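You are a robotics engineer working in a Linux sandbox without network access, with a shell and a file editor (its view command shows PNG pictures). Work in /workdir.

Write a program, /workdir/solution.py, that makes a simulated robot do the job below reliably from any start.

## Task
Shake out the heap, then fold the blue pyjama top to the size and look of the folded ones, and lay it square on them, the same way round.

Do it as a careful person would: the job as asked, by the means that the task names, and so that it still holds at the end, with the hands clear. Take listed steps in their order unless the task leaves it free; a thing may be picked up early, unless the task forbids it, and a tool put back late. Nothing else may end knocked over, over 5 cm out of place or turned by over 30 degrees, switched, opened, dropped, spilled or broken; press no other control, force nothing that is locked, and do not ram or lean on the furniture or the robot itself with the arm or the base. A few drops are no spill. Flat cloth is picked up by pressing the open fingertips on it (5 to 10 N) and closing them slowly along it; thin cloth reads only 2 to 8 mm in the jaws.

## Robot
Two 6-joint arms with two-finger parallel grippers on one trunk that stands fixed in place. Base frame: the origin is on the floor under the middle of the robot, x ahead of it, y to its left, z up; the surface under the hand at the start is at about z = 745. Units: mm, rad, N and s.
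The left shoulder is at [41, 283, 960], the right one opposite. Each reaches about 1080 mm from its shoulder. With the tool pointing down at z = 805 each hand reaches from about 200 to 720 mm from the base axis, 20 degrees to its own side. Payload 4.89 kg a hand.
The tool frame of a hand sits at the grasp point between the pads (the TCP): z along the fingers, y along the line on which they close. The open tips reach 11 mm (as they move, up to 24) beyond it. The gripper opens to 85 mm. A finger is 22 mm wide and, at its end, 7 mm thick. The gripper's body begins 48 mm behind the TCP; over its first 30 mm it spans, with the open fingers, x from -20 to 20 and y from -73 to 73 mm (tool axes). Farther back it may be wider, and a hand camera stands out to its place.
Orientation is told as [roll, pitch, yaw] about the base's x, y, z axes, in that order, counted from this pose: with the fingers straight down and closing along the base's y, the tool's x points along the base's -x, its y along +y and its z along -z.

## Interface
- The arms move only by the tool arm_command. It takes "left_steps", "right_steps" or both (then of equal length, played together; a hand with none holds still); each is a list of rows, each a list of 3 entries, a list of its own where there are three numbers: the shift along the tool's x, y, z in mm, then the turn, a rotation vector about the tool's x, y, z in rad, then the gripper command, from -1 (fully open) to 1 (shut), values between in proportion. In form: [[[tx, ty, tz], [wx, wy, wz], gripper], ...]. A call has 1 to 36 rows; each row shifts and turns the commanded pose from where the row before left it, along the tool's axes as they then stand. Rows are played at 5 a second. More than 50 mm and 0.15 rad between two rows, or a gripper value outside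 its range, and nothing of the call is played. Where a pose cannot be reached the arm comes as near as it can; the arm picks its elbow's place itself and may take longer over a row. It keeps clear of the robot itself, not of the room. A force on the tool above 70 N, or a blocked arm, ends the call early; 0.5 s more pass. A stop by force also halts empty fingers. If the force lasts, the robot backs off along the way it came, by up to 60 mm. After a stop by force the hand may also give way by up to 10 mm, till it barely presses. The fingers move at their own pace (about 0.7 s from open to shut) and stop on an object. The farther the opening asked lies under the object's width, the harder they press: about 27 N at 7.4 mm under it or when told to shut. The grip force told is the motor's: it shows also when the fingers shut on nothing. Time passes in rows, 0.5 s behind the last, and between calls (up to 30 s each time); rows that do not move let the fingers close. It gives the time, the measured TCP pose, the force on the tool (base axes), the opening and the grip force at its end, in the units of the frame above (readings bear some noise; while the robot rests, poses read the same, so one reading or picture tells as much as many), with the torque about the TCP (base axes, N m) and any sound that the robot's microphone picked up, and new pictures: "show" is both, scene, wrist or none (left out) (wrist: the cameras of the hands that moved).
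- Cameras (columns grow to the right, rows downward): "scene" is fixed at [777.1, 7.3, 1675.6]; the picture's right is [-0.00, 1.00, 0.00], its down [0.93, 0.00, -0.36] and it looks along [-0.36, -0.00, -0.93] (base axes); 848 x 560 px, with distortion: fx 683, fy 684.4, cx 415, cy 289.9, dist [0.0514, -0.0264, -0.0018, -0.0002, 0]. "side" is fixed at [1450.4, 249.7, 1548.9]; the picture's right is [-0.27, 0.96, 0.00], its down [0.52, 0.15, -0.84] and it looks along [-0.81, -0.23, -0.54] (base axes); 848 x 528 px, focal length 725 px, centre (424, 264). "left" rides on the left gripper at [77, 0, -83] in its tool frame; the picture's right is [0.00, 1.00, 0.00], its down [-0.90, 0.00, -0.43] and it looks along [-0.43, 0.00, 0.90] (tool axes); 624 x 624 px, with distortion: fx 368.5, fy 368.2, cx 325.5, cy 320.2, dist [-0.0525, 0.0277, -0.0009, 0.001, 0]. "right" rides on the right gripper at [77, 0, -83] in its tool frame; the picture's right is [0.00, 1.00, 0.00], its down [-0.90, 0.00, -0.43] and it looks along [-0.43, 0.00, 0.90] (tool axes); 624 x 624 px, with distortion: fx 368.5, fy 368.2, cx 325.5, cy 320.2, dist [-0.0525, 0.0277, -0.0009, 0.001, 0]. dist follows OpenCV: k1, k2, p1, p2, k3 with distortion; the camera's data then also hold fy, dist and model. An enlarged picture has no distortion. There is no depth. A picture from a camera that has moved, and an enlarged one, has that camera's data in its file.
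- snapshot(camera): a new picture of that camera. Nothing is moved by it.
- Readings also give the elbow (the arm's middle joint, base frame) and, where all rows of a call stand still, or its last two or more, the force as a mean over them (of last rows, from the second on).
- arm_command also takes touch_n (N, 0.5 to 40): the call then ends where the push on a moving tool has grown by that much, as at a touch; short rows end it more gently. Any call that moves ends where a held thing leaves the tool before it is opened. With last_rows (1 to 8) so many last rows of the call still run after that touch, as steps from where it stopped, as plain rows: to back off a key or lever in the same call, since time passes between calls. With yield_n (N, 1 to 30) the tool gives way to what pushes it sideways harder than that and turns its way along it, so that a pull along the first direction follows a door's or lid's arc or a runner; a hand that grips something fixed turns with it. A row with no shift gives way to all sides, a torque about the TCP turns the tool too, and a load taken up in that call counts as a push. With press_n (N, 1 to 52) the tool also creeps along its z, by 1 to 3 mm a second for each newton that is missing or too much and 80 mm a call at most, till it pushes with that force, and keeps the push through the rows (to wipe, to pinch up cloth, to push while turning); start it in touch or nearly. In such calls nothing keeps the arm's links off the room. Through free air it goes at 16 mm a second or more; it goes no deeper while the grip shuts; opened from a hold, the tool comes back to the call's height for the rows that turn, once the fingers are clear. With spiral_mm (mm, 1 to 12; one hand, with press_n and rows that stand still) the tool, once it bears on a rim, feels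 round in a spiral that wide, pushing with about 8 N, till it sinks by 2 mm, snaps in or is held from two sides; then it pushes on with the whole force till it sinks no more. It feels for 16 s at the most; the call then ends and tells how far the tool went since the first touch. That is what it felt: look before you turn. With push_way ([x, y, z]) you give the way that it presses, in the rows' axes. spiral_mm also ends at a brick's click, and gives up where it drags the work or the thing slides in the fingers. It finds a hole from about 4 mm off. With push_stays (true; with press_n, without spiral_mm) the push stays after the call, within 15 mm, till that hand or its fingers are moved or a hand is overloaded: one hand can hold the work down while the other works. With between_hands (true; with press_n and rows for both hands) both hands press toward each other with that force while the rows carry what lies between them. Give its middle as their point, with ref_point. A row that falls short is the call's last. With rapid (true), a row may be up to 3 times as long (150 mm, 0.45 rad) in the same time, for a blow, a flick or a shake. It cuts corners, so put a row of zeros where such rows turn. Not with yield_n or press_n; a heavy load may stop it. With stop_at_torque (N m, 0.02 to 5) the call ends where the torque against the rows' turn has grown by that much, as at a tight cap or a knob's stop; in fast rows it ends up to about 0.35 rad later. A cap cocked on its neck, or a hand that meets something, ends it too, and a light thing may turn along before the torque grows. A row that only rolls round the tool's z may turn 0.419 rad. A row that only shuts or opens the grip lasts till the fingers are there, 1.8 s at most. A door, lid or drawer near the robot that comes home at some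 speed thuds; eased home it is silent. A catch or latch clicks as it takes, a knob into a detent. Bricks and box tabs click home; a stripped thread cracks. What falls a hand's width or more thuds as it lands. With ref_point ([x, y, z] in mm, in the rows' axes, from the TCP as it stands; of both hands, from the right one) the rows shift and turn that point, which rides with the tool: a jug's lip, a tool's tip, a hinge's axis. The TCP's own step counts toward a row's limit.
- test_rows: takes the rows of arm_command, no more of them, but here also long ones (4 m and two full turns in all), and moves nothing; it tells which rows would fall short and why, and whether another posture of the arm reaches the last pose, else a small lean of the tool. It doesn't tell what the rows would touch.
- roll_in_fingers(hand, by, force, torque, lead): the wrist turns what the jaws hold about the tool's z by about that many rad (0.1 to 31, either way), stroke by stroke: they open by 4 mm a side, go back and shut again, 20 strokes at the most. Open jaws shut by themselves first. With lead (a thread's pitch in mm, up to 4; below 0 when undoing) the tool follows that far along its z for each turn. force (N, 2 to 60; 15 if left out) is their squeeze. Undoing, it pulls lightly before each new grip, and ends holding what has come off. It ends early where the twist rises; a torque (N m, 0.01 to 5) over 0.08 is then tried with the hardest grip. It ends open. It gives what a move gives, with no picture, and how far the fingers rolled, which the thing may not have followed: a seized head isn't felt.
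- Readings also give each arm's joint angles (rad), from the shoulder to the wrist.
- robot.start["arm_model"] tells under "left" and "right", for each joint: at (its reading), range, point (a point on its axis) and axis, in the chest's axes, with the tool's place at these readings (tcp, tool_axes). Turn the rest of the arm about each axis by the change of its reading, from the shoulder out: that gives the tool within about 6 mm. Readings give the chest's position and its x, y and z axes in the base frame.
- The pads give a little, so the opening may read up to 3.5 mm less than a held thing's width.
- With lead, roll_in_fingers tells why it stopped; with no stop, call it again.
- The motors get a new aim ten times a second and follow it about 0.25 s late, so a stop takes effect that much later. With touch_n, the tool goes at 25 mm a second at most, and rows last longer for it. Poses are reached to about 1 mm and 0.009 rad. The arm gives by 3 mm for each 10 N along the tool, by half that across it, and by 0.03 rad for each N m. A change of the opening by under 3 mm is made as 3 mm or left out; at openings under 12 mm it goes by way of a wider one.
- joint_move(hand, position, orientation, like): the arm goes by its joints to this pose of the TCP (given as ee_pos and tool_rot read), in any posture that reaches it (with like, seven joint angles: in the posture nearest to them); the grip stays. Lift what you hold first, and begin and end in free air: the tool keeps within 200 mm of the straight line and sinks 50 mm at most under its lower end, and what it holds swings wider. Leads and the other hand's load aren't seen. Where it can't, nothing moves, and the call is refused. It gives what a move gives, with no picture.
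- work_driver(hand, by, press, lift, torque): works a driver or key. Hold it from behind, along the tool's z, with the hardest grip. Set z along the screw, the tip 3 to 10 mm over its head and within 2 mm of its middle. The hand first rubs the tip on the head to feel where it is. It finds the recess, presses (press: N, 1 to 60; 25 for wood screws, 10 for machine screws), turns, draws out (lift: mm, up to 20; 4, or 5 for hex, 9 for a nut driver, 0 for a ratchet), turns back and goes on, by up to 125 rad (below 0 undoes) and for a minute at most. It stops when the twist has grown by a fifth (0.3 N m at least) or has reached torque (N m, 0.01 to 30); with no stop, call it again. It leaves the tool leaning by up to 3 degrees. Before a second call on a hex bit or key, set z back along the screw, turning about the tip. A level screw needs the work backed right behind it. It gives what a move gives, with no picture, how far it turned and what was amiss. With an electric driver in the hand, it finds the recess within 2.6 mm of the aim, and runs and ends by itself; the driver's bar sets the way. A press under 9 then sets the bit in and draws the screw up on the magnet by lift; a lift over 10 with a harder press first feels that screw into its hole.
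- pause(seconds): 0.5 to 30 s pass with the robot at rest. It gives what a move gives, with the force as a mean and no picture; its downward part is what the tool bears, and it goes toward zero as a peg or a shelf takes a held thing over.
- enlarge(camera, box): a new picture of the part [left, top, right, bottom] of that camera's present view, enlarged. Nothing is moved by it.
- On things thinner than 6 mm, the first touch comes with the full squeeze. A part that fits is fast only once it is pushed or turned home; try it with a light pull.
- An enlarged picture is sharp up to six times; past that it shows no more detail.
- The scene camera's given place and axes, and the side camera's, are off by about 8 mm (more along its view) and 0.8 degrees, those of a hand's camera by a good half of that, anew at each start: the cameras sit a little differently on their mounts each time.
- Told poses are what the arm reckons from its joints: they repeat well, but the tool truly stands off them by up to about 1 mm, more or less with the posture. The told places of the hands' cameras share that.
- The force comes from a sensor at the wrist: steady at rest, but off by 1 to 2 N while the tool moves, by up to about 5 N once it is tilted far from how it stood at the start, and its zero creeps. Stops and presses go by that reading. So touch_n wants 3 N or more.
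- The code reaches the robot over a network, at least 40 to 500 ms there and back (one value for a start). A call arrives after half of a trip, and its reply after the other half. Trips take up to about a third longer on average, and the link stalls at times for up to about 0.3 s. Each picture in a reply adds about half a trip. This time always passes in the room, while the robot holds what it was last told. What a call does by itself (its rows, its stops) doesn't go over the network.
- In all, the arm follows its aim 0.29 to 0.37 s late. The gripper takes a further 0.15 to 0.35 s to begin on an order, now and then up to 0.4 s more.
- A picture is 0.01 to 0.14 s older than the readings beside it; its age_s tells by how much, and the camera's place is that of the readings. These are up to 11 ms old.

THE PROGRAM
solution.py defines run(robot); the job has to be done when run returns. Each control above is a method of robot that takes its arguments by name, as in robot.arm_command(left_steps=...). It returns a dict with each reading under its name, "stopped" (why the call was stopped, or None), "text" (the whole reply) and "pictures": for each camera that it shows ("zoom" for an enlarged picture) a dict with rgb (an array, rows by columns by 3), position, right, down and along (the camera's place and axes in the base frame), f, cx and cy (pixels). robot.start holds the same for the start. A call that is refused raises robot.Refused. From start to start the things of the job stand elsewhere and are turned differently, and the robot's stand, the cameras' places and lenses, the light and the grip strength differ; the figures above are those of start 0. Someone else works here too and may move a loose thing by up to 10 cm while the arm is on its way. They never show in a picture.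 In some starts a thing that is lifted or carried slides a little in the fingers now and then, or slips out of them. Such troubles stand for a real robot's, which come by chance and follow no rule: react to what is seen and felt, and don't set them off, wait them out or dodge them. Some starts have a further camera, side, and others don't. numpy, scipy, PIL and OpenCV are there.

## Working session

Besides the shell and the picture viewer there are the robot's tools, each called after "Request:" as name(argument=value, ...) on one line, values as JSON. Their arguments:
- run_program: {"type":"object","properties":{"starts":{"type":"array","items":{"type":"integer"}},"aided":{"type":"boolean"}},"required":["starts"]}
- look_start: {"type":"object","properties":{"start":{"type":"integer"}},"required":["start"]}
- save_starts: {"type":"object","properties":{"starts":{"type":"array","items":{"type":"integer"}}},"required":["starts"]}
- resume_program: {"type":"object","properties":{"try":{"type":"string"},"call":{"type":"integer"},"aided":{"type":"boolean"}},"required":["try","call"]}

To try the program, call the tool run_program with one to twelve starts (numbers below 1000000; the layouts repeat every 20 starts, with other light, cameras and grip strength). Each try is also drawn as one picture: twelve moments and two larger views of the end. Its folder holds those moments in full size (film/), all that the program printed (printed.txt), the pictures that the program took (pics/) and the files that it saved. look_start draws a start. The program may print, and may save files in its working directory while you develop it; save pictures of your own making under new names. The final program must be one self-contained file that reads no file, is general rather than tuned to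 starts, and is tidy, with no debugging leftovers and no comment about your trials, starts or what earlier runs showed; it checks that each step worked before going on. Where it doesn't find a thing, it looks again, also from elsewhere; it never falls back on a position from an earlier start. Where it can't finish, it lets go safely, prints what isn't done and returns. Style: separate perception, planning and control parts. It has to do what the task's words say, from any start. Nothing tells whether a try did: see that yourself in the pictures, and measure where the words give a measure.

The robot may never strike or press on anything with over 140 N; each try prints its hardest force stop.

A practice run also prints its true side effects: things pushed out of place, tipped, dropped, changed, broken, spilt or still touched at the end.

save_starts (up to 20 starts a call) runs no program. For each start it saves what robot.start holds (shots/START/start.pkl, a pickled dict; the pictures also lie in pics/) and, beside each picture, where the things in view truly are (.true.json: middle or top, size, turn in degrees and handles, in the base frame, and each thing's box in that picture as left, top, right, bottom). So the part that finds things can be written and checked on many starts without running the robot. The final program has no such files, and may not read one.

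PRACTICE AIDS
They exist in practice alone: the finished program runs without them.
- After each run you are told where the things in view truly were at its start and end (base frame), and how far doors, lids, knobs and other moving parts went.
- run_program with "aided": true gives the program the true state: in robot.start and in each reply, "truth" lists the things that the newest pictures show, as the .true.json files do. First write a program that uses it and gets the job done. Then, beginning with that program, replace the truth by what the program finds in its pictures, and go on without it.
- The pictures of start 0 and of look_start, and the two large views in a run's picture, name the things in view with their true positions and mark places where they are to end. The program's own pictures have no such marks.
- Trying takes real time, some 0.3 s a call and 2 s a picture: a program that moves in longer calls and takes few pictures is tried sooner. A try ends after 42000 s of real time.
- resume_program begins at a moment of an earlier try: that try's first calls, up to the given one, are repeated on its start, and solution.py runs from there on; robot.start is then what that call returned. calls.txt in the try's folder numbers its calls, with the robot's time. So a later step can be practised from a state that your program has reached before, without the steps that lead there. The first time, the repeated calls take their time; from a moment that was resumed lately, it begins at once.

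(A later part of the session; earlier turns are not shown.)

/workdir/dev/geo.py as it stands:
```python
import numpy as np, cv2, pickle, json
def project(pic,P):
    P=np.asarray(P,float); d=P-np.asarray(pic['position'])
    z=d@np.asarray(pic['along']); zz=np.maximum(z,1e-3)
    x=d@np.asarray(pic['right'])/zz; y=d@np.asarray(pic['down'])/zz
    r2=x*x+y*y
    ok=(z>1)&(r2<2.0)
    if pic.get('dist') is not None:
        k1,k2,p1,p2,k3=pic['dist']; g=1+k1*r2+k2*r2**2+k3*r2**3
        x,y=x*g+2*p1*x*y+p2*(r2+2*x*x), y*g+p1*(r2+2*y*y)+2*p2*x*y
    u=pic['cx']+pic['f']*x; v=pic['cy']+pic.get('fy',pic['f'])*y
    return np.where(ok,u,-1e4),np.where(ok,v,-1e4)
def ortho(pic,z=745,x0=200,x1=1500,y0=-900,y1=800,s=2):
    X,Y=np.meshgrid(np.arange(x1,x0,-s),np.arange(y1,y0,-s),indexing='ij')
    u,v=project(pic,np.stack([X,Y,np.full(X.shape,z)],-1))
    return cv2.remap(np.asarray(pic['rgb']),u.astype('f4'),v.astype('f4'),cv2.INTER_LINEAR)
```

```bash
cd /workdir; cat dev/e4.py; cat dev/mk.sh; cat dev/mont.py
```

```text
LR=('left','right'); Z=np.array([0,0,1.])
def both(b,fn,keys,**k):
    w=[fn(*x) for x in keys]
    glide(b,**{h:[x[h] for x in w] for h in LR},**k)
def hem_pinch(b,t):
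    oc=np.array(t['own_corners'])[:2]; oc[:,2]=TZ; oc=oc[np.argsort(-oc[:,1])]
    e=(oc[0]-oc[1])/np.linalg.norm(oc[0]-oc[1]); n=np.array([-e[1],e[0],0])
    P={'left':oc[0]-e*16+n*16,'right':oc[1]+e*16+n*16}
    pinch2(b,{h:(P[h],grip_rot(h,P[h],AZ(e))) for h in LR})
    return np.linalg.norm(P['left']-P['right'])
def bar(span,yaw0=0):
    "hands on a bar: centre, azimuth of the left hand, lean and where to"
    def f(c,az,tilt=0,toward=0,dz=0):
        return {h:(c+SG[h]*U(az)*span/2+Z*dz*SG[h]/2,down(az-90+(yaw0[h] if isinstance(yaw0,dict) else yaw0),tilt,toward)) for h in LR}
    return f
def frame(t):
    oc=np.array(t['own_corners']); o=(oc[0]+oc[1])/2; o[2]=TZ; a=np.array(t['neck'])-o; a[2]=0; L=np.linalg.norm(a); print('L',L,'W',np.linalg.norm(oc[0]-oc[1]))
    return o,a/L,L
def line_pinch(b,P,line_az,perp=True):
    y0={h:(-90*SG[h] if perp else 0) for h in LR}
    pinch2(b,{h:(P[h],grip_rot(h,P[h],line_az+(90 if perp else 0),line_az-90+y0[h])) for h in LR})
    return bar(np.linalg.norm((P['left']-P['right'])[:2])+4,y0)
def tuck(b,f,c0,c1,az,out,n,dz=0):
    "c0 where pinched, c1 where the fold is to lie, out: azimuth outward, n flap length"
    d=U(out)
    both(b,f,[(c0+Z*70,az,0,0,dz),(c1-d*(n*.95)+Z*(n+40),az,0,0,dz)],step=35); b.info('  peeled'); b.snap('scene'); b.snap('side')
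    both(b,f,[(c1-d*(n*.6)+Z*(n*.7+25),az,15,out+180,dz),(c1-d*20+Z*42,az,35,out+180,dz),(c1+d*4+Z*33,az,40,out+180,dz)],step=28); b.info('  tucked')
    letgo(b,LR)
def quick(b,robot):
    "aided short cut from the heap to a state with the hem free"
    t=top(robot.start['truth']); oc=np.array(t['own_corners']); c=np.array(t['centre'])
    def inward(p,c): v=(c-p)[:2]; return np.r_[p[:2]+v/np.linalg.norm(v)*15,TZ]
    p=inward(oc[2] if oc[2][1]<oc[3][1] else oc[3],c); pinch2(b,{'right':(p,down())},above=90)
    b.move(right=(b.pos('right')+[0,-60,40],None)); t=tell(b,'one'); oc=np.array(t['own_corners'])
    p=inward(oc[2] if oc[2][1]>oc[3][1] else oc[3],np.array(t['centre'])); pinch2(b,{'left':(p,down(-30))},above=90)
    f=bar(345); both(b,f,[(np.array([830,-60,1000.]),90)]); f=bar(385)
    both(b,f,[(np.array([950,0,1130.]),90),(np.array([1020,0,1040.]),90),(np.array([745,0,800.]),90,25,0)]); b.info('quick laid'); letgo(b,LR,opening=40)
    return tell(b,'quick',('left',))
def run(robot):
    b=Bot(robot); k=startno()%20; var=startno()//20; print('VARIANT',k,var,time.time())
    pc,caz=pile_of(robot.start['truth']); t=quick(b,robot)
    span=hem_pinch(b,t); f=bar(span); c=(b.pos('left')+b.pos('right'))/2
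    both(b,f,[(c+[-60,0,150],90),(np.array([850,0,1220.]),90)]); b.info('lift')
    f=bar(292); both(b,f,[(np.array([850,0,1220.]),90)],hold=1,show='both'); b.info('taut'); tell(b,'hang')
    if k==0 and var==1:
        X=lambda x,z: np.array([x,0,z*1.])
        both(b,f,[(X(1030,1150),90),(X(1050,1085),90),(X(750,840),90,15,0),(X(700,783),90,35,0)],step=42); b.info('laid'); letgo(b,LR)
        t=look(b,'flat',X(870,TZ)); o,a,L=frame(t); n=np.array([-a[1],a[0],0])
        for sd,own,oth in((1,'left','right'),(-1,'right','left')):
            oc=np.array(t['own_corners']); oc[:,2]=TZ
            H=max(oc[:2],key=lambda p:sd*p@n)+a*18-n*sd*16; S=max(oc[2:],key=lambda p:sd*p@n)-a*14-n*sd*22
            P={own:S,oth:H}; R={h:grip_rot(h,P[h],AZ(n)) for h in LR}
            pinch2(b,{h:(P[h],R[h]) for h in LR}); w={}
            for h in LR:
                r=(P[h]-o)@n*sd-92; m=P[h]-n*sd*r
                w[h]=[(m+n*sd*r*np.cos(q)+Z*(30+r*.8*np.sin(q)),lean(R[h],q*12,AZ(n*sd))) for q in np.linspace(0,np.pi,6)[1:]]
            glide(b,step=25,**w); b.info('side folded'); letgo(b,LR)
            t=look(b,f'side{sd}',X(870,TZ))
        P={h:o+a*(L-22)+n*SG[h]*72 for h in LR}
        pinch2(b,{h:(P[h],grip_rot(h,P[h],AZ(n))) for h in LR}); f=bar(146); c0=o+a*(L-22); d=U(caz+180); az=caz-90; m=L-229
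        both(b,f,[(c0-a*150+Z*200,90),(c0-a*300+Z*430,90),(pc+d*(114-m-30)+Z*(L+40),az)],hold=1,show='both'); b.snap('side'); b.info('strip hang')
        both(b,f,[(pc+d*(114-m-15)+Z*(L-5),az),(pc+d*135+Z*225,az),(pc+d*30+Z*190,az,10,caz+180),(pc-d*70+Z*95,az,25,caz+180),(pc-d*100+Z*40,az,35,caz+180)],step=30); letgo(b,LR)
        look(b,'end',pc); return
    if k==0:
        # lay it on the pile from the hem, then three tucks there
        d=U(caz+180); az=caz-90; L0=355; end=pc-d*114+d*(L0-22); end[2]=TZ
        both(b,f,[(pc-d*170+Z*(L0+60),az),(pc-d*120+Z*(L0-20),az),(end-d*60+Z*90,az,20,caz),(end+Z*38,az,35,caz)],step=40); b.info('laid'); letgo(b,LR)
        t=look(b,'flat',pc+d*60); o,a,L=frame(t); n=np.array([-a[1],a[0],0])
        for sd in(1,-1):
            P={'right':o+a*(L-28)+n*sd*86+Z*41,'left':o+a*22+n*sd*92}
            az=AZ(P['left']-P['right']); f=line_pinch(b,P,az); c0=(P['left']+P['right'])/2
            tuck(b,f,c0,c0+n*sd*2,az,AZ(n*sd),135,dz=-41)
            t=look(b,f'side{sd}',pc+d*60)
        c0=o+a*(L-215); c0[2]=786; P={'left':c0-n*72,'right':c0+n*72}; az=AZ(-n)
        f=line_pinch(b,P,az); tuck(b,f,c0,pc+d*112,az,caz+180,L-215)
        look(b,'end',pc); return
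    v0=750
    both(b,f,[(UV(650,v0-50,1150),45),(UV(640,v0-25,1085),45),(UV(340,v0,840),45,15,-45),(UV(290,v0,783),45,35,-45)],step=42); b.info('laid'); letgo(b,LR)
    t=look(b,'flat',UV(450,v0)); o,a,L=frame(t); n=np.array([-a[1],a[0],0])
    P={'right':o+a*(L-28)-n*93,'left':o+a*20-n*93}; az=AZ(-a)
    f=line_pinch(b,P,az,perp=var!=2); c0=(P['left']+P['right'])/2
    both(b,f,[(c0+n*60+Z*120,az),(c0+n*60+Z*400,az)],hold=1,show='both'); b.info('line hang'); tell(b,'hang')
    mid=(L-28+20)/2
    if var==1: az=caz-180; s=U(caz-90); c=pc+U(caz)*(114+30-(L-mid))-s*94
    else: az=60; s=U(150); c=np.array([835,-175,TZ])
    if var==3:
        both(b,f,[(c-s*130+Z*350,az),(c-s*120+Z*300,az),(c+s*150+Z*70,az,30,az-90),(c+s*192+Z*34,az,40,az-90)],step=35); b.info('first under'); letgo(b,LR)
        look(b,'first',c+s*60); P={'right':c+s*6-U(az)*(L-48)/2,'left':c+s*6+U(az)*(L-48)/2}
        f=line_pinch(b,P,az,perp=False); tuck(b,f,c+s*6,c+s*4,az,az-90,130)
    else:
        both(b,f,[(c+s*185+Z*390,az),(c+s*175+Z*335,az),(c+s*10+Z*205,az),(c-s*28+Z*195,az)],step=35); b.info('flap down'); b.snap('scene'); b.snap('side')
        both(b,f,[(c+s*60+Z*170,az,10,az-90),(c+s*150+Z*88,az,30,az-90),(c+s*192+Z*36,az,40,az-90)],step=30,show='both'); b.info('draped'); letgo(b,LR)
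    t=look(b,'strip',c+s*94); a=-U(az); nk=c+s*94+a*(L-mid)
    c0=nk-a*224; n=np.array([-a[1],a[0],0]); P={'left':c0-n*72,'right':c0+n*72}; az=AZ(-n); d=U(caz+180)
    f=line_pinch(b,P,az,perp=var!=2)
    if var==1: tuck(b,f,c0,pc+d*112,az,caz+180,L-224)
    elif var==0:
        both(b,f,[(c0+a*120+Z*150,az),(c0+a*200+Z*330,az),(pc-d*140+Z*290,caz-90)],hold=1,show='both'); b.info('fold hang'); b.snap('side'); az=caz-90
        both(b,f,[(pc-d*120+Z*235,az),(pc+d*80+Z*55,az,30,caz),(pc+d*116+Z*36,az,40,caz)],step=30); letgo(b,LR)
    else:
        tuck(b,f,c0,c0,az,AZ(-a),L-224); t=look(b,'packet',c0+a*110)
        c0=c0+a*100; P={'left':c0-n*82,'right':c0+n*82}
        pinch2(b,{h:(P[h]+Z*10,grip_rot(h,P[h],az,az-90)) for h in LR},opening=50,force=9); f=bar(164)
        both(b,f,[(c0+Z*200,az),(pc+d*12+Z*170,caz-90)],hold=1,show='both'); b.snap('side'); b.info('carry')
        both(b,f,[(pc+d*12+Z*34,caz-90)],step=25); letgo(b,LR,opening=40)
    look(b,'end',pc)
#!/bin/bash
cat /workdir/dev/geo.py /workdir/dev/lib.py "$1" > /workdir/solution.py
import sys, cv2, numpy as np
def mont(files, out, cols=4, w=480):
    ims=[]
    for f in files:
        im=cv2.imread(f)
        if im is None: continue
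        im=cv2.resize(im,(w,int(im.shape[0]*w/im.shape[1])),interpolation=cv2.INTER_AREA)
        cv2.putText(im,f[-28:],(4,14),0,0.45,(0,0,255),1)
        ims.append(im)
    h=max(i.shape[0] for i in ims)
    ims=[np.pad(i,((0,h-i.shape[0]),(0,0),(0,0))) for i in ims]
    while len(ims)%cols: ims.append(np.zeros_like(ims[0]))
    cv2.imwrite(out,np.vstack([np.hstack(ims[i:i+cols]) for i in range(0,len(ims),cols)]))
if __name__=='__main__':
    mont(sys.argv[4:],sys.argv[1],int(sys.argv[2]),int(sys.argv[3]))
```

```bash
cd /workdir; for k in 2 42 0 20; do echo == $k; ls runs/007_start$k/pics | grep png | tr '\n' ' '; echo; done; python3 dev/mont.py /tmp/m.png 4 480 runs/007_start2/pics/{020_scene,021_side,026_left,027_zoom,032_scene,033_side,036_scene,037_side,038_scene,042_zoom,048_side,054_zoom}.png
```

```text
== 2
000_left.png 000_right.png 000_scene.png 000_side.png 002_right.png 005_side.png 007_left.png 014_left.png 017_left.png 017_right.png 020_left.png 020_right.png 020_scene.png 021_side.png 026_left.png 026_right.png 026_scene.png 027_zoom.png 028_zoom.png 030_left.png 030_right.png 032_left.png 032_right.png 032_scene.png 033_side.png 036_scene.png 037_side.png 038_left.png 038_right.png 038_scene.png 041_left.png 041_right.png 041_scene.png 042_zoom.png 043_zoom.png 046_left.png 046_right.png 047_left.png 047_right.png 047_scene.png 048_side.png 053_left.png 053_right.png 053_scene.png 054_zoom.png 055_zoom.png 
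== 42
000_left.png 000_right.png 000_scene.png 000_side.png 002_right.png 005_side.png 007_left.png 014_left.png 017_left.png 017_right.png 020_left.png 020_right.png 020_scene.png 021_side.png 026_left.png 026_right.png 026_scene.png 027_zoom.png 028_zoom.png 030_left.png 030_right.png 032_left.png 032_right.png 032_scene.png 033_side.png 036_scene.png 037_side.png 038_left.png 038_right.png 038_scene.png 041_left.png 041_right.png 041_scene.png 042_zoom.png 043_zoom.png 045_left.png 045_right.png 048_scene.png 049_side.png 054_left.png 054_right.png 054_scene.png 055_zoom.png 056_zoom.png 058_left.png 058_right.png 060_left.png 060_right.png 060_scene.png 061_side.png 065_left.png 065_right.png 065_scene.png 066_zoom.png 067_zoom.png 
== 0
000_left.png 000_right.png 000_scene.png 000_side.png 002_right.png 005_side.png 007_left.png 014_left.png 017_left.png 017_right.png 020_left.png 020_right.png 020_scene.png 021_side.png 026_left.png 026_right.png 026_scene.png 027_zoom.png 028_zoom.png 030_left.png 030_right.png 033_scene.png 034_side.png 039_left.png 039_right.png 039_scene.png 040_zoom.png 041_zoom.png 043_left.png 043_right.png 046_scene.png 047_side.png 052_left.png 052_right.png 052_scene.png 053_zoom.png 054_zoom.png 056_left.png 056_right.png 059_scene.png 060_side.png 064_left.png 064_right.png 064_scene.png 065_zoom.png 066_zoom.png 
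== 20
000_left.png 000_right.png 000_scene.png 000_side.png 002_right.png 005_side.png 008_left.png 015_left.png 017_left.png 017_right.png 020_left.png 020_right.png 020_scene.png 021_side.png 026_left.png 026_right.png 026_scene.png 027_zoom.png 028_zoom.png 030_left.png 030_right.png 036_left.png 036_right.png 036_scene.png 037_zoom.png 038_zoom.png 040_left.png 040_right.png 046_left.png 046_right.png 046_scene.png 047_zoom.png 048_zoom.png 050_left.png 050_right.png 052_left.png 052_right.png 052_scene.png 053_side.png 058_left.png 058_right.png 058_scene.png 059_zoom.png 060_zoom.png 
```

View /tmp/m.png

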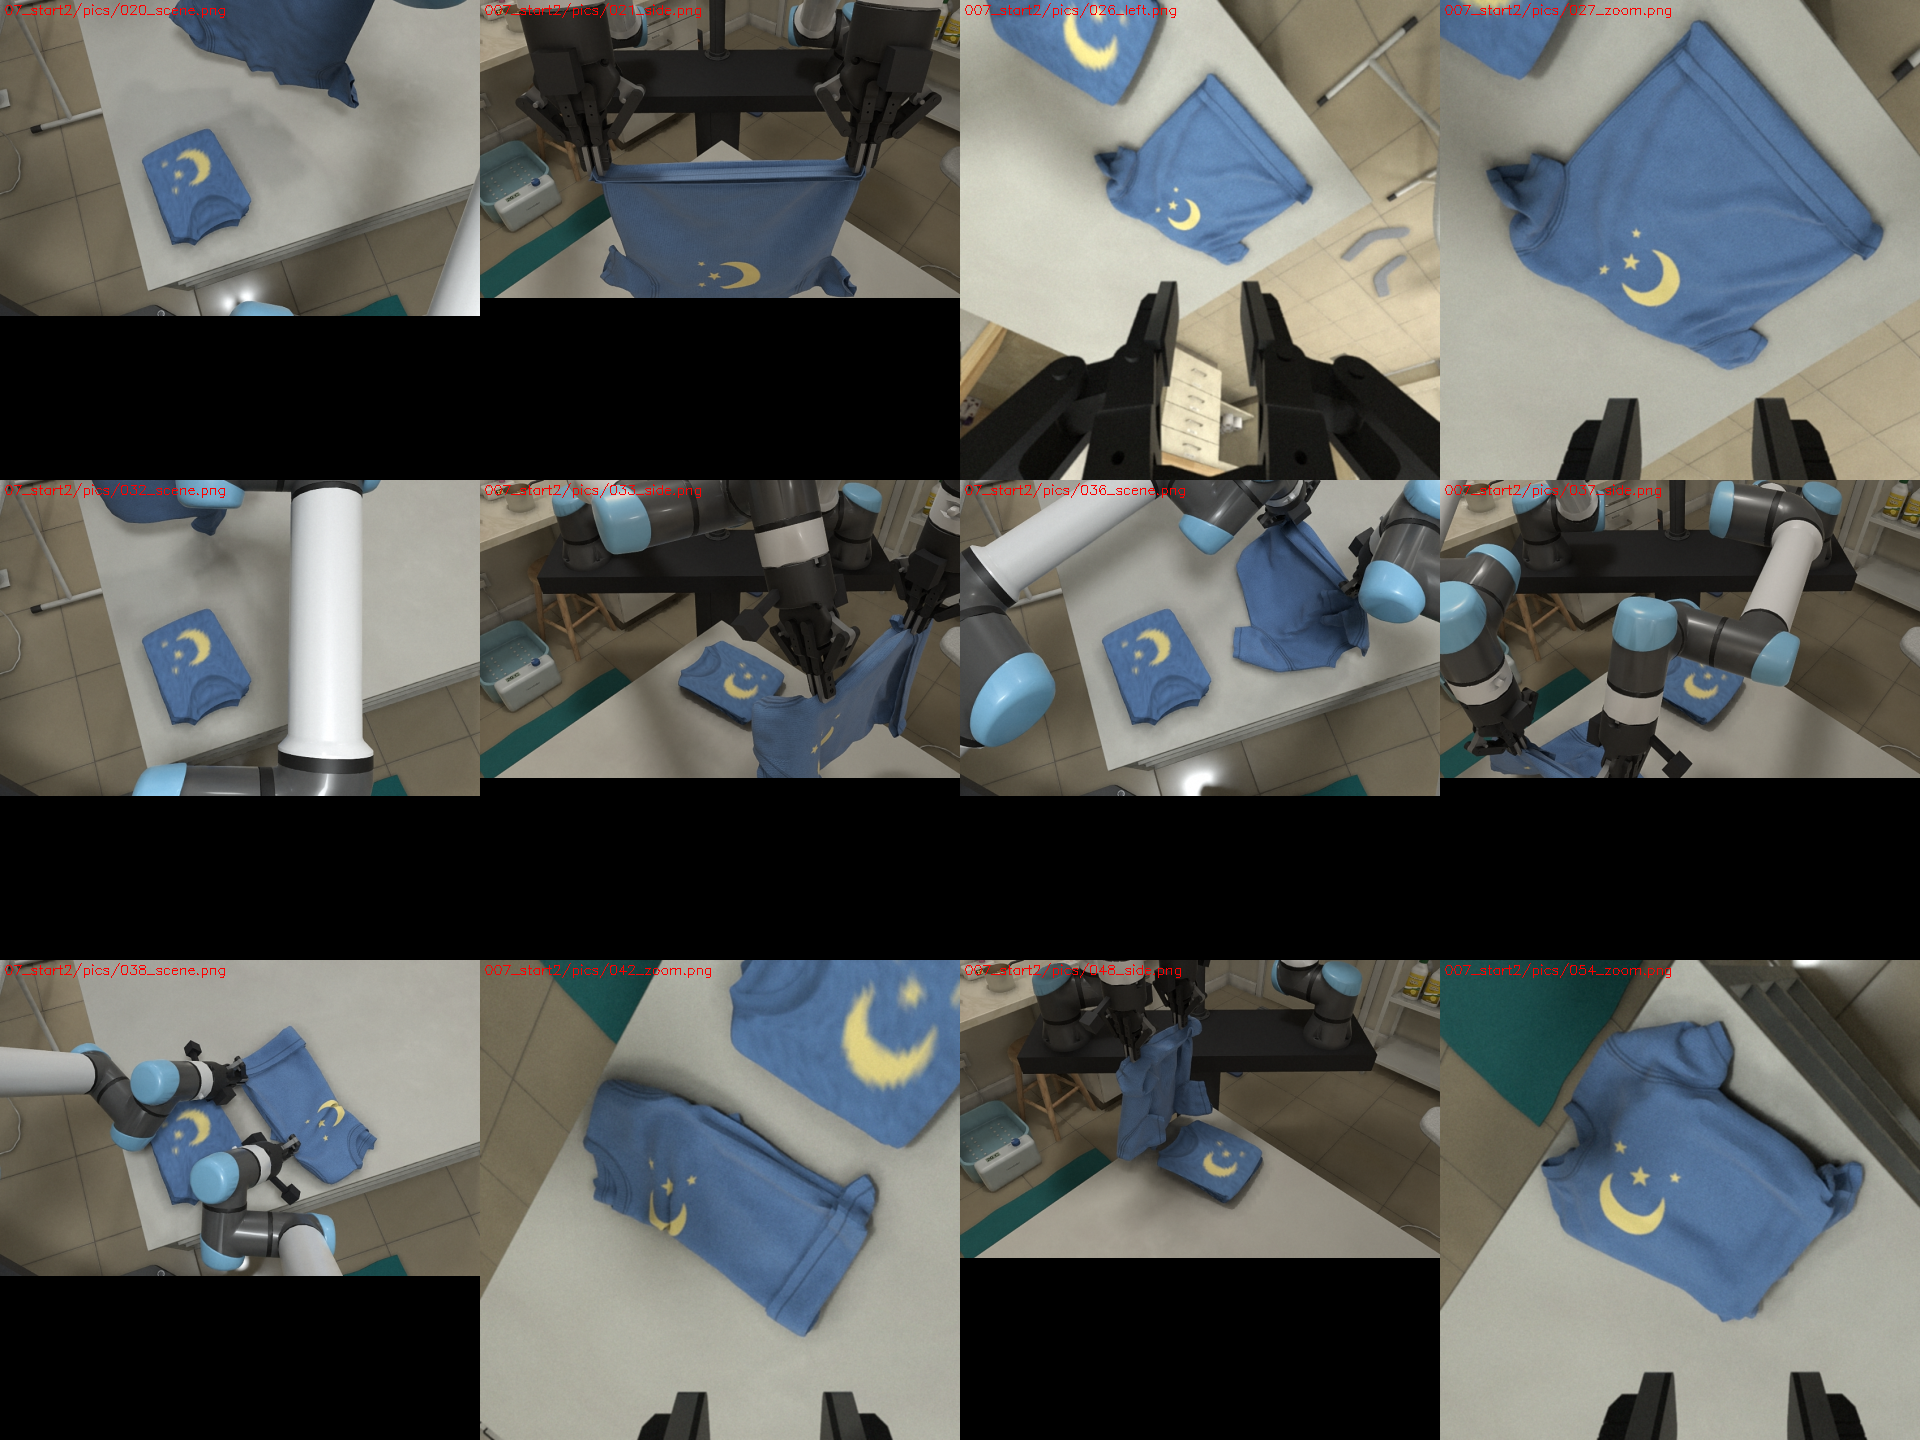

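```bash
cd /workdir; python3 dev/mont.py /tmp/m.png 4 480 runs/007_start42/pics/{042_zoom,048_scene,049_side,055_zoom,056_zoom,060_scene,061_side,066_zoom}.png runs/007_start20/pics/{027_zoom,037_zoom,047_zoom,059_zoom}.png;  python3 dev/mont.py /tmp/m2.png 4 480 runs/007_start0/pics/{020_scene,021_side,027_zoom,028_zoom,033_scene,034_side,040_zoom,041_zoom,046_scene,053_zoom,059_scene,065_zoom}.png
```

```text
(no output)
```

View /tmp/m.png

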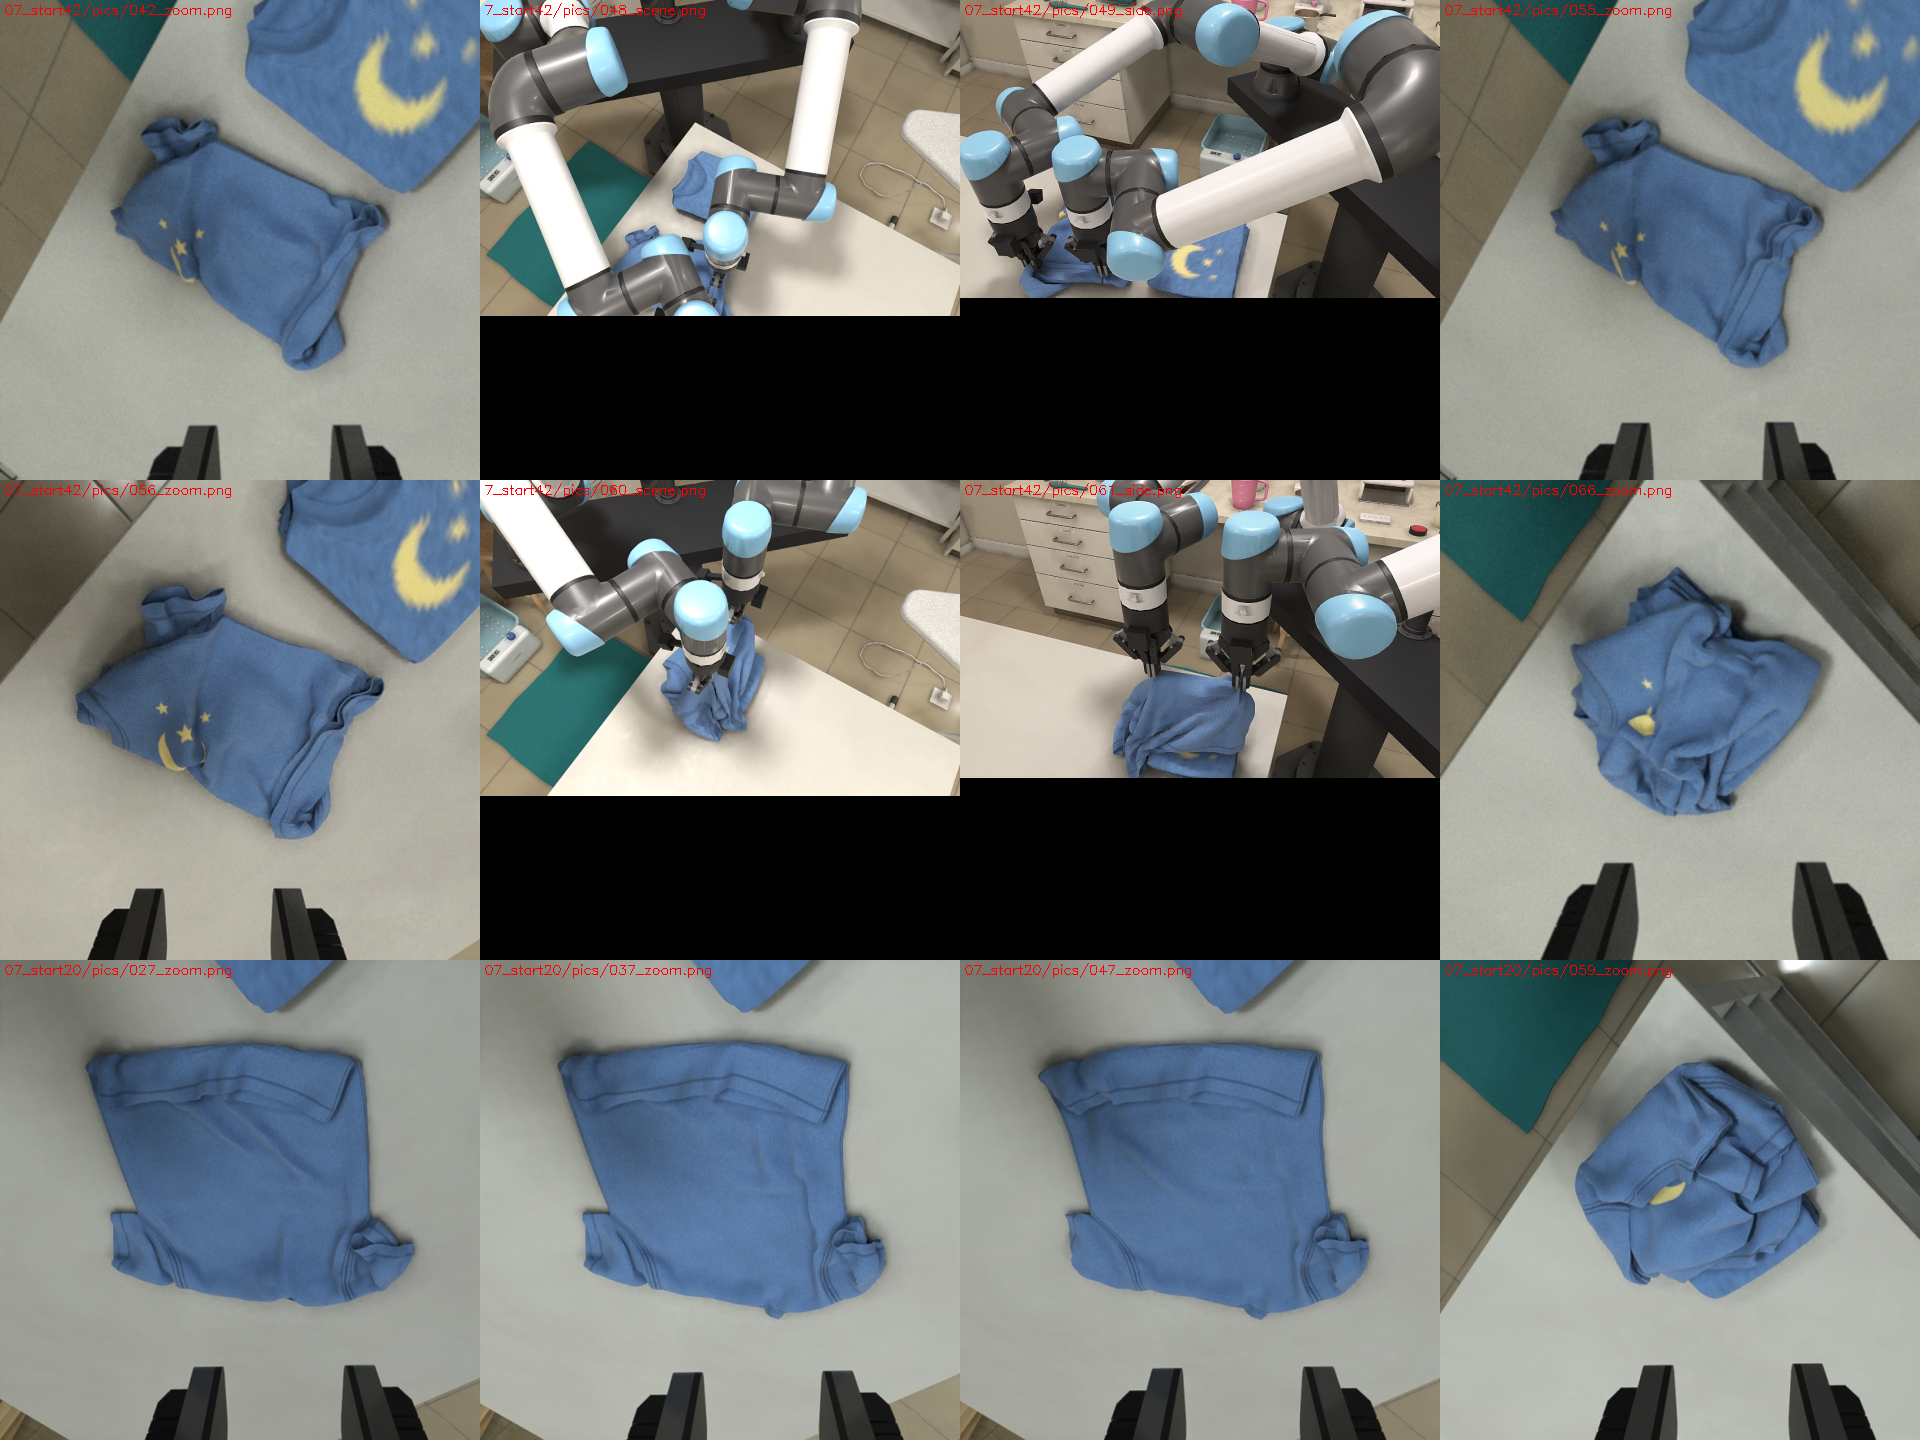

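View /tmp/m2.png

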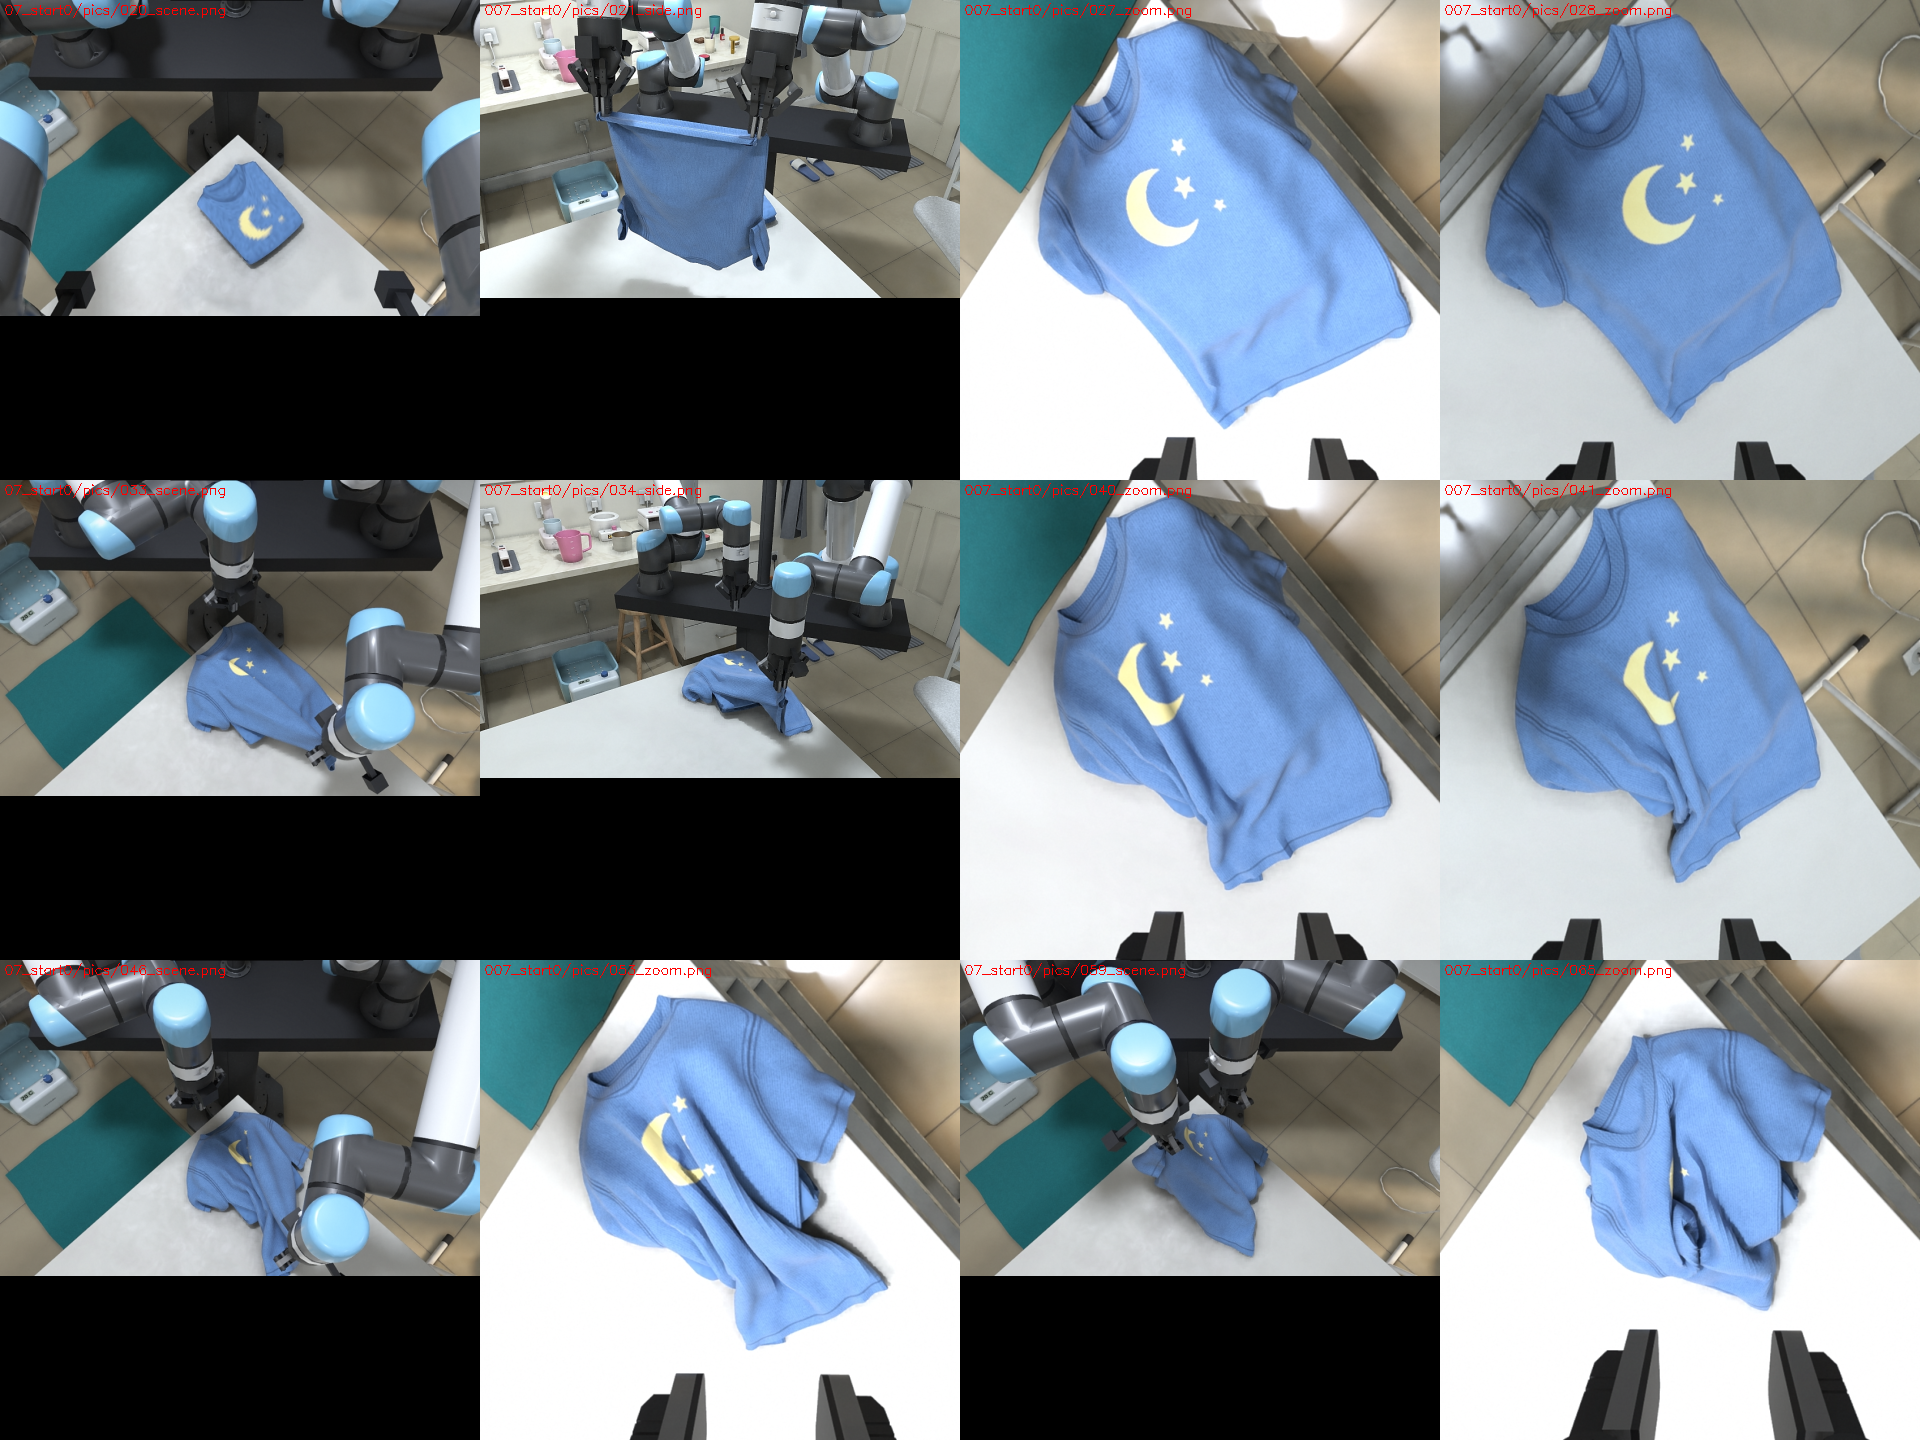

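```bash
cd /workdir; cut -c1-230 runs/007_start2/printed.txt; echo; cut -c1-200 runs/005_start0/printed.txt | head -20; echo; cut -c1-200 runs/006_start1/printed.txt | head; python3 -c "
import pickle,json
r=pickle.load(open('runs/007_start0/flat.pkl','rb')); print(json.dumps(r['truth'])[:2500])
import mujoco; print(mujoco.__version__)"
```

```text
VARIANT 2 0 1798415497.1076925
  pinched t 8.9 real 381 l: [627.0, 300.1, 1041.5] F[-0.1, 0.0, 0.4] w85.2 f0.1 r: [712.2, -296.0, 772.3] F[0.0, -1.5, 6.6] w4.3 f14.0
one own [[672.0, -158.0, 747.0], [739.0, -218.0, 746.0], [709.0, -356.0, 782.0], [757.0, -116.0, 746.0]] neck [793.0, -308.0, 747.0] open 0.25 topz 840.0
  pinched t 17.2 real 637 l: [755.4, -131.5, 772.8] F[-0.2, -0.8, 6.5] w4.8 f45.2 r: [712.1, -356.0, 808.8] F[0.3, -0.3, 0.2] w4.0 f12.3
quick laid t 23.9 real 915 l: [746.4, 190.5, 801.2] F[0.8, -5.4, 0.0] w5.2 f44.7 r: [747.4, -191.0, 801.2] F[1.3, 3.1, -1.4] w4.3 f14.6
quick own [[988.0, 197.0, 747.0], [965.0, -114.0, 751.0], [825.0, -120.0, 746.0], [759.0, 217.0, 760.0]] neck [822.0, 55.0, 751.0] open 0.56 topz 797.0
  pinched t 32.9 real 1278 l: [968.0, 183.1, 772.0] F[0.3, -1.9, 7.6] w3.1 f44.6 r: [946.0, -92.8, 772.4] F[0.6, 3.1, 6.9] w2.9 f45.0
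lift t 36.2 real 1512 l: [851.7, 139.1, 1215.3] F[0.4, -2.0, 0.0] w3.1 f45.1 r: [850.0, -139.0, 1214.6] F[1.2, 0.4, -0.9] w2.9 f44.9
taut t 37.5 real 1589 l: [849.6, 145.5, 1220.5] F[0.6, -3.8, -0.1] w3.1 f45.3 r: [849.9, -145.0, 1220.3] F[0.5, 2.5, -1.3] w2.9 f45.2
hang own [[873.0, 145.0, 1198.0], [869.0, -151.0, 1199.0], [811.0, -202.0, 882.0], [846.0, 205.0, 886.0]] neck [826.0, 0.0, 820.0] open 0.17 topz 1215.0
laid t 42.9 real 1929 l: [838.6, 428.4, 782.8] F[-0.7, -2.9, 0.2] w2.9 f44.8 r: [631.2, 222.0, 784.2] F[3.5, 0.3, -0.8] w2.9 f44.9
look t 49.0 real 2027 l: [639.0, 256.9, 1231.2] F[0.6, -0.1, 0.1] w28.1 f0.1 r: [640.0, -43.6, 1229.9] F[-0.1, 0.1, -1.5] w28.1 f0.1
flat own [[864.0, 413.0, 772.0], [653.0, 202.0, 765.0], [780.0, -13.0, 752.0], [1052.0, 263.0, 748.0]] neck [898.0, 109.0, 747.0] open 0.71 topz 785.0 corners [[767.0, -14.0, 757.0], [1072.0, 256.0, 747.0], [845.0, 436.0, 750.0], 
L 242.61595166023193 W 298.4811551840417
  pinched t 56.6 real 2191 l: [694.6, 237.2, 773.2] F[0.6, 1.3, 7.9] w4.3 f44.5 r: [805.0, 79.8, 772.3] F[-0.4, -0.7, 7.5] w3.1 f45.2
line hang t 59.6 real 2294 l: [742.2, 274.7, 1141.1] F[0.4, -0.7, 0.0] w4.0 f45.1 r: [855.9, 111.8, 1141.3] F[0.2, -0.3, -2.7] w3.1 f44.9
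hang own [[779.0, 308.0, 878.0], [717.0, 250.0, 1115.0], [860.0, 106.0, 1020.0], [874.0, 155.0, 774.0]] neck [910.0, 43.0, 979.0] open 0.16 topz 1133.0
flap down t 64.8 real 2469 l: [909.2, -102.5, 941.1] F[0.4, -1.9, 0.3] w4.0 f44.8 r: [811.6, -275.9, 939.9] F[0.3, 0.2, -0.7] w3.1 f44.3
draped t 68.1 real 2553 l: [719.5, 7.7, 781.9] F[0.4, -1.7, 3.6] w3.6 f44.8 r: [618.1, -164.3, 782.2] F[2.5, -1.5, -1.5] w3.1 f44.6
look t 75.4 real 2623 l: [623.3, 84.4, 1230.2] F[0.5, -0.3, -0.3] w27.6 f0.1 r: [623.6, -214.7, 1230.3] F[0.4, -0.3, -0.9] w28.1 f0.0
strip own [[876.0, -88.0, 747.0], [697.0, 25.0, 748.0], [699.0, -215.0, 750.0], [656.0, -131.0, 746.0]] neck [719.0, -318.0, 751.0] open 0.42 topz 791.0 corners [[741.0, -325.0, 756.0], [896.0, -38.0, 780.0], [712.0, 37.0, 759.0],
  pinched t 84.5 real 2777 l: [741.2, -8.4, 775.5] F[2.0, -0.7, 6.9] w4.3 f44.7 r: [865.8, -79.8, 777.7] F[0.5, -0.3, 7.1] w4.0 f44.6
fold hang t 88.8 real 2886 l: [401.9, -43.5, 1074.1] F[-0.3, -0.1, 0.1] w4.0 f45.2 r: [518.4, -135.2, 1072.9] F[0.2, -0.2, -0.6] w4.0 f45.4
look t 100.1 real 3293 l: [414.8, 159.8, 1229.9] F[0.3, 0.2, -0.2] w28.1 f0.0 r: [414.2, -139.0, 1230.3] F[0.1, -0.3, -1.1] w28.1 f0.0
end own [[724.0, 20.0, 747.0], [501.0, 184.0, 747.0], [402.0, 24.0, 747.0], [505.0, -102.0, 762.0]] neck [502.0, -137.0, 747.0] open 0.51 topz 819.0 corners [[564.0, -188.0, 754.0], [724.0, 20.0, 747.0], [508.0, 186.0, 756.0], [37

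abs 1798415250.6769352 /workdir/runs/005_start0
abs 1798415269.079409

abs 1798415342.1486166 /workdir/runs/006_start1
abs 1798415361.4756064
[{"name": "blue pyjama top", "centre": [532.0, 46.0, 760.0], "corners": [[795.0, 53.0, 757.0], [617.0, 280.0, 752.0], [325.0, 29.0, 750.0], [546.0, -165.0, 755.0]], "top_z": 793.0, "own_corners": [[792.0, 53.0, 747.0], [621.0, 272.0, 747.0], [385.0, 112.0, 645.0], [569.0, -128.0, 746.0]], "lies_open": 0.78, "neck": [385.0, -54.0, 747.0]}]
3.10.0
```

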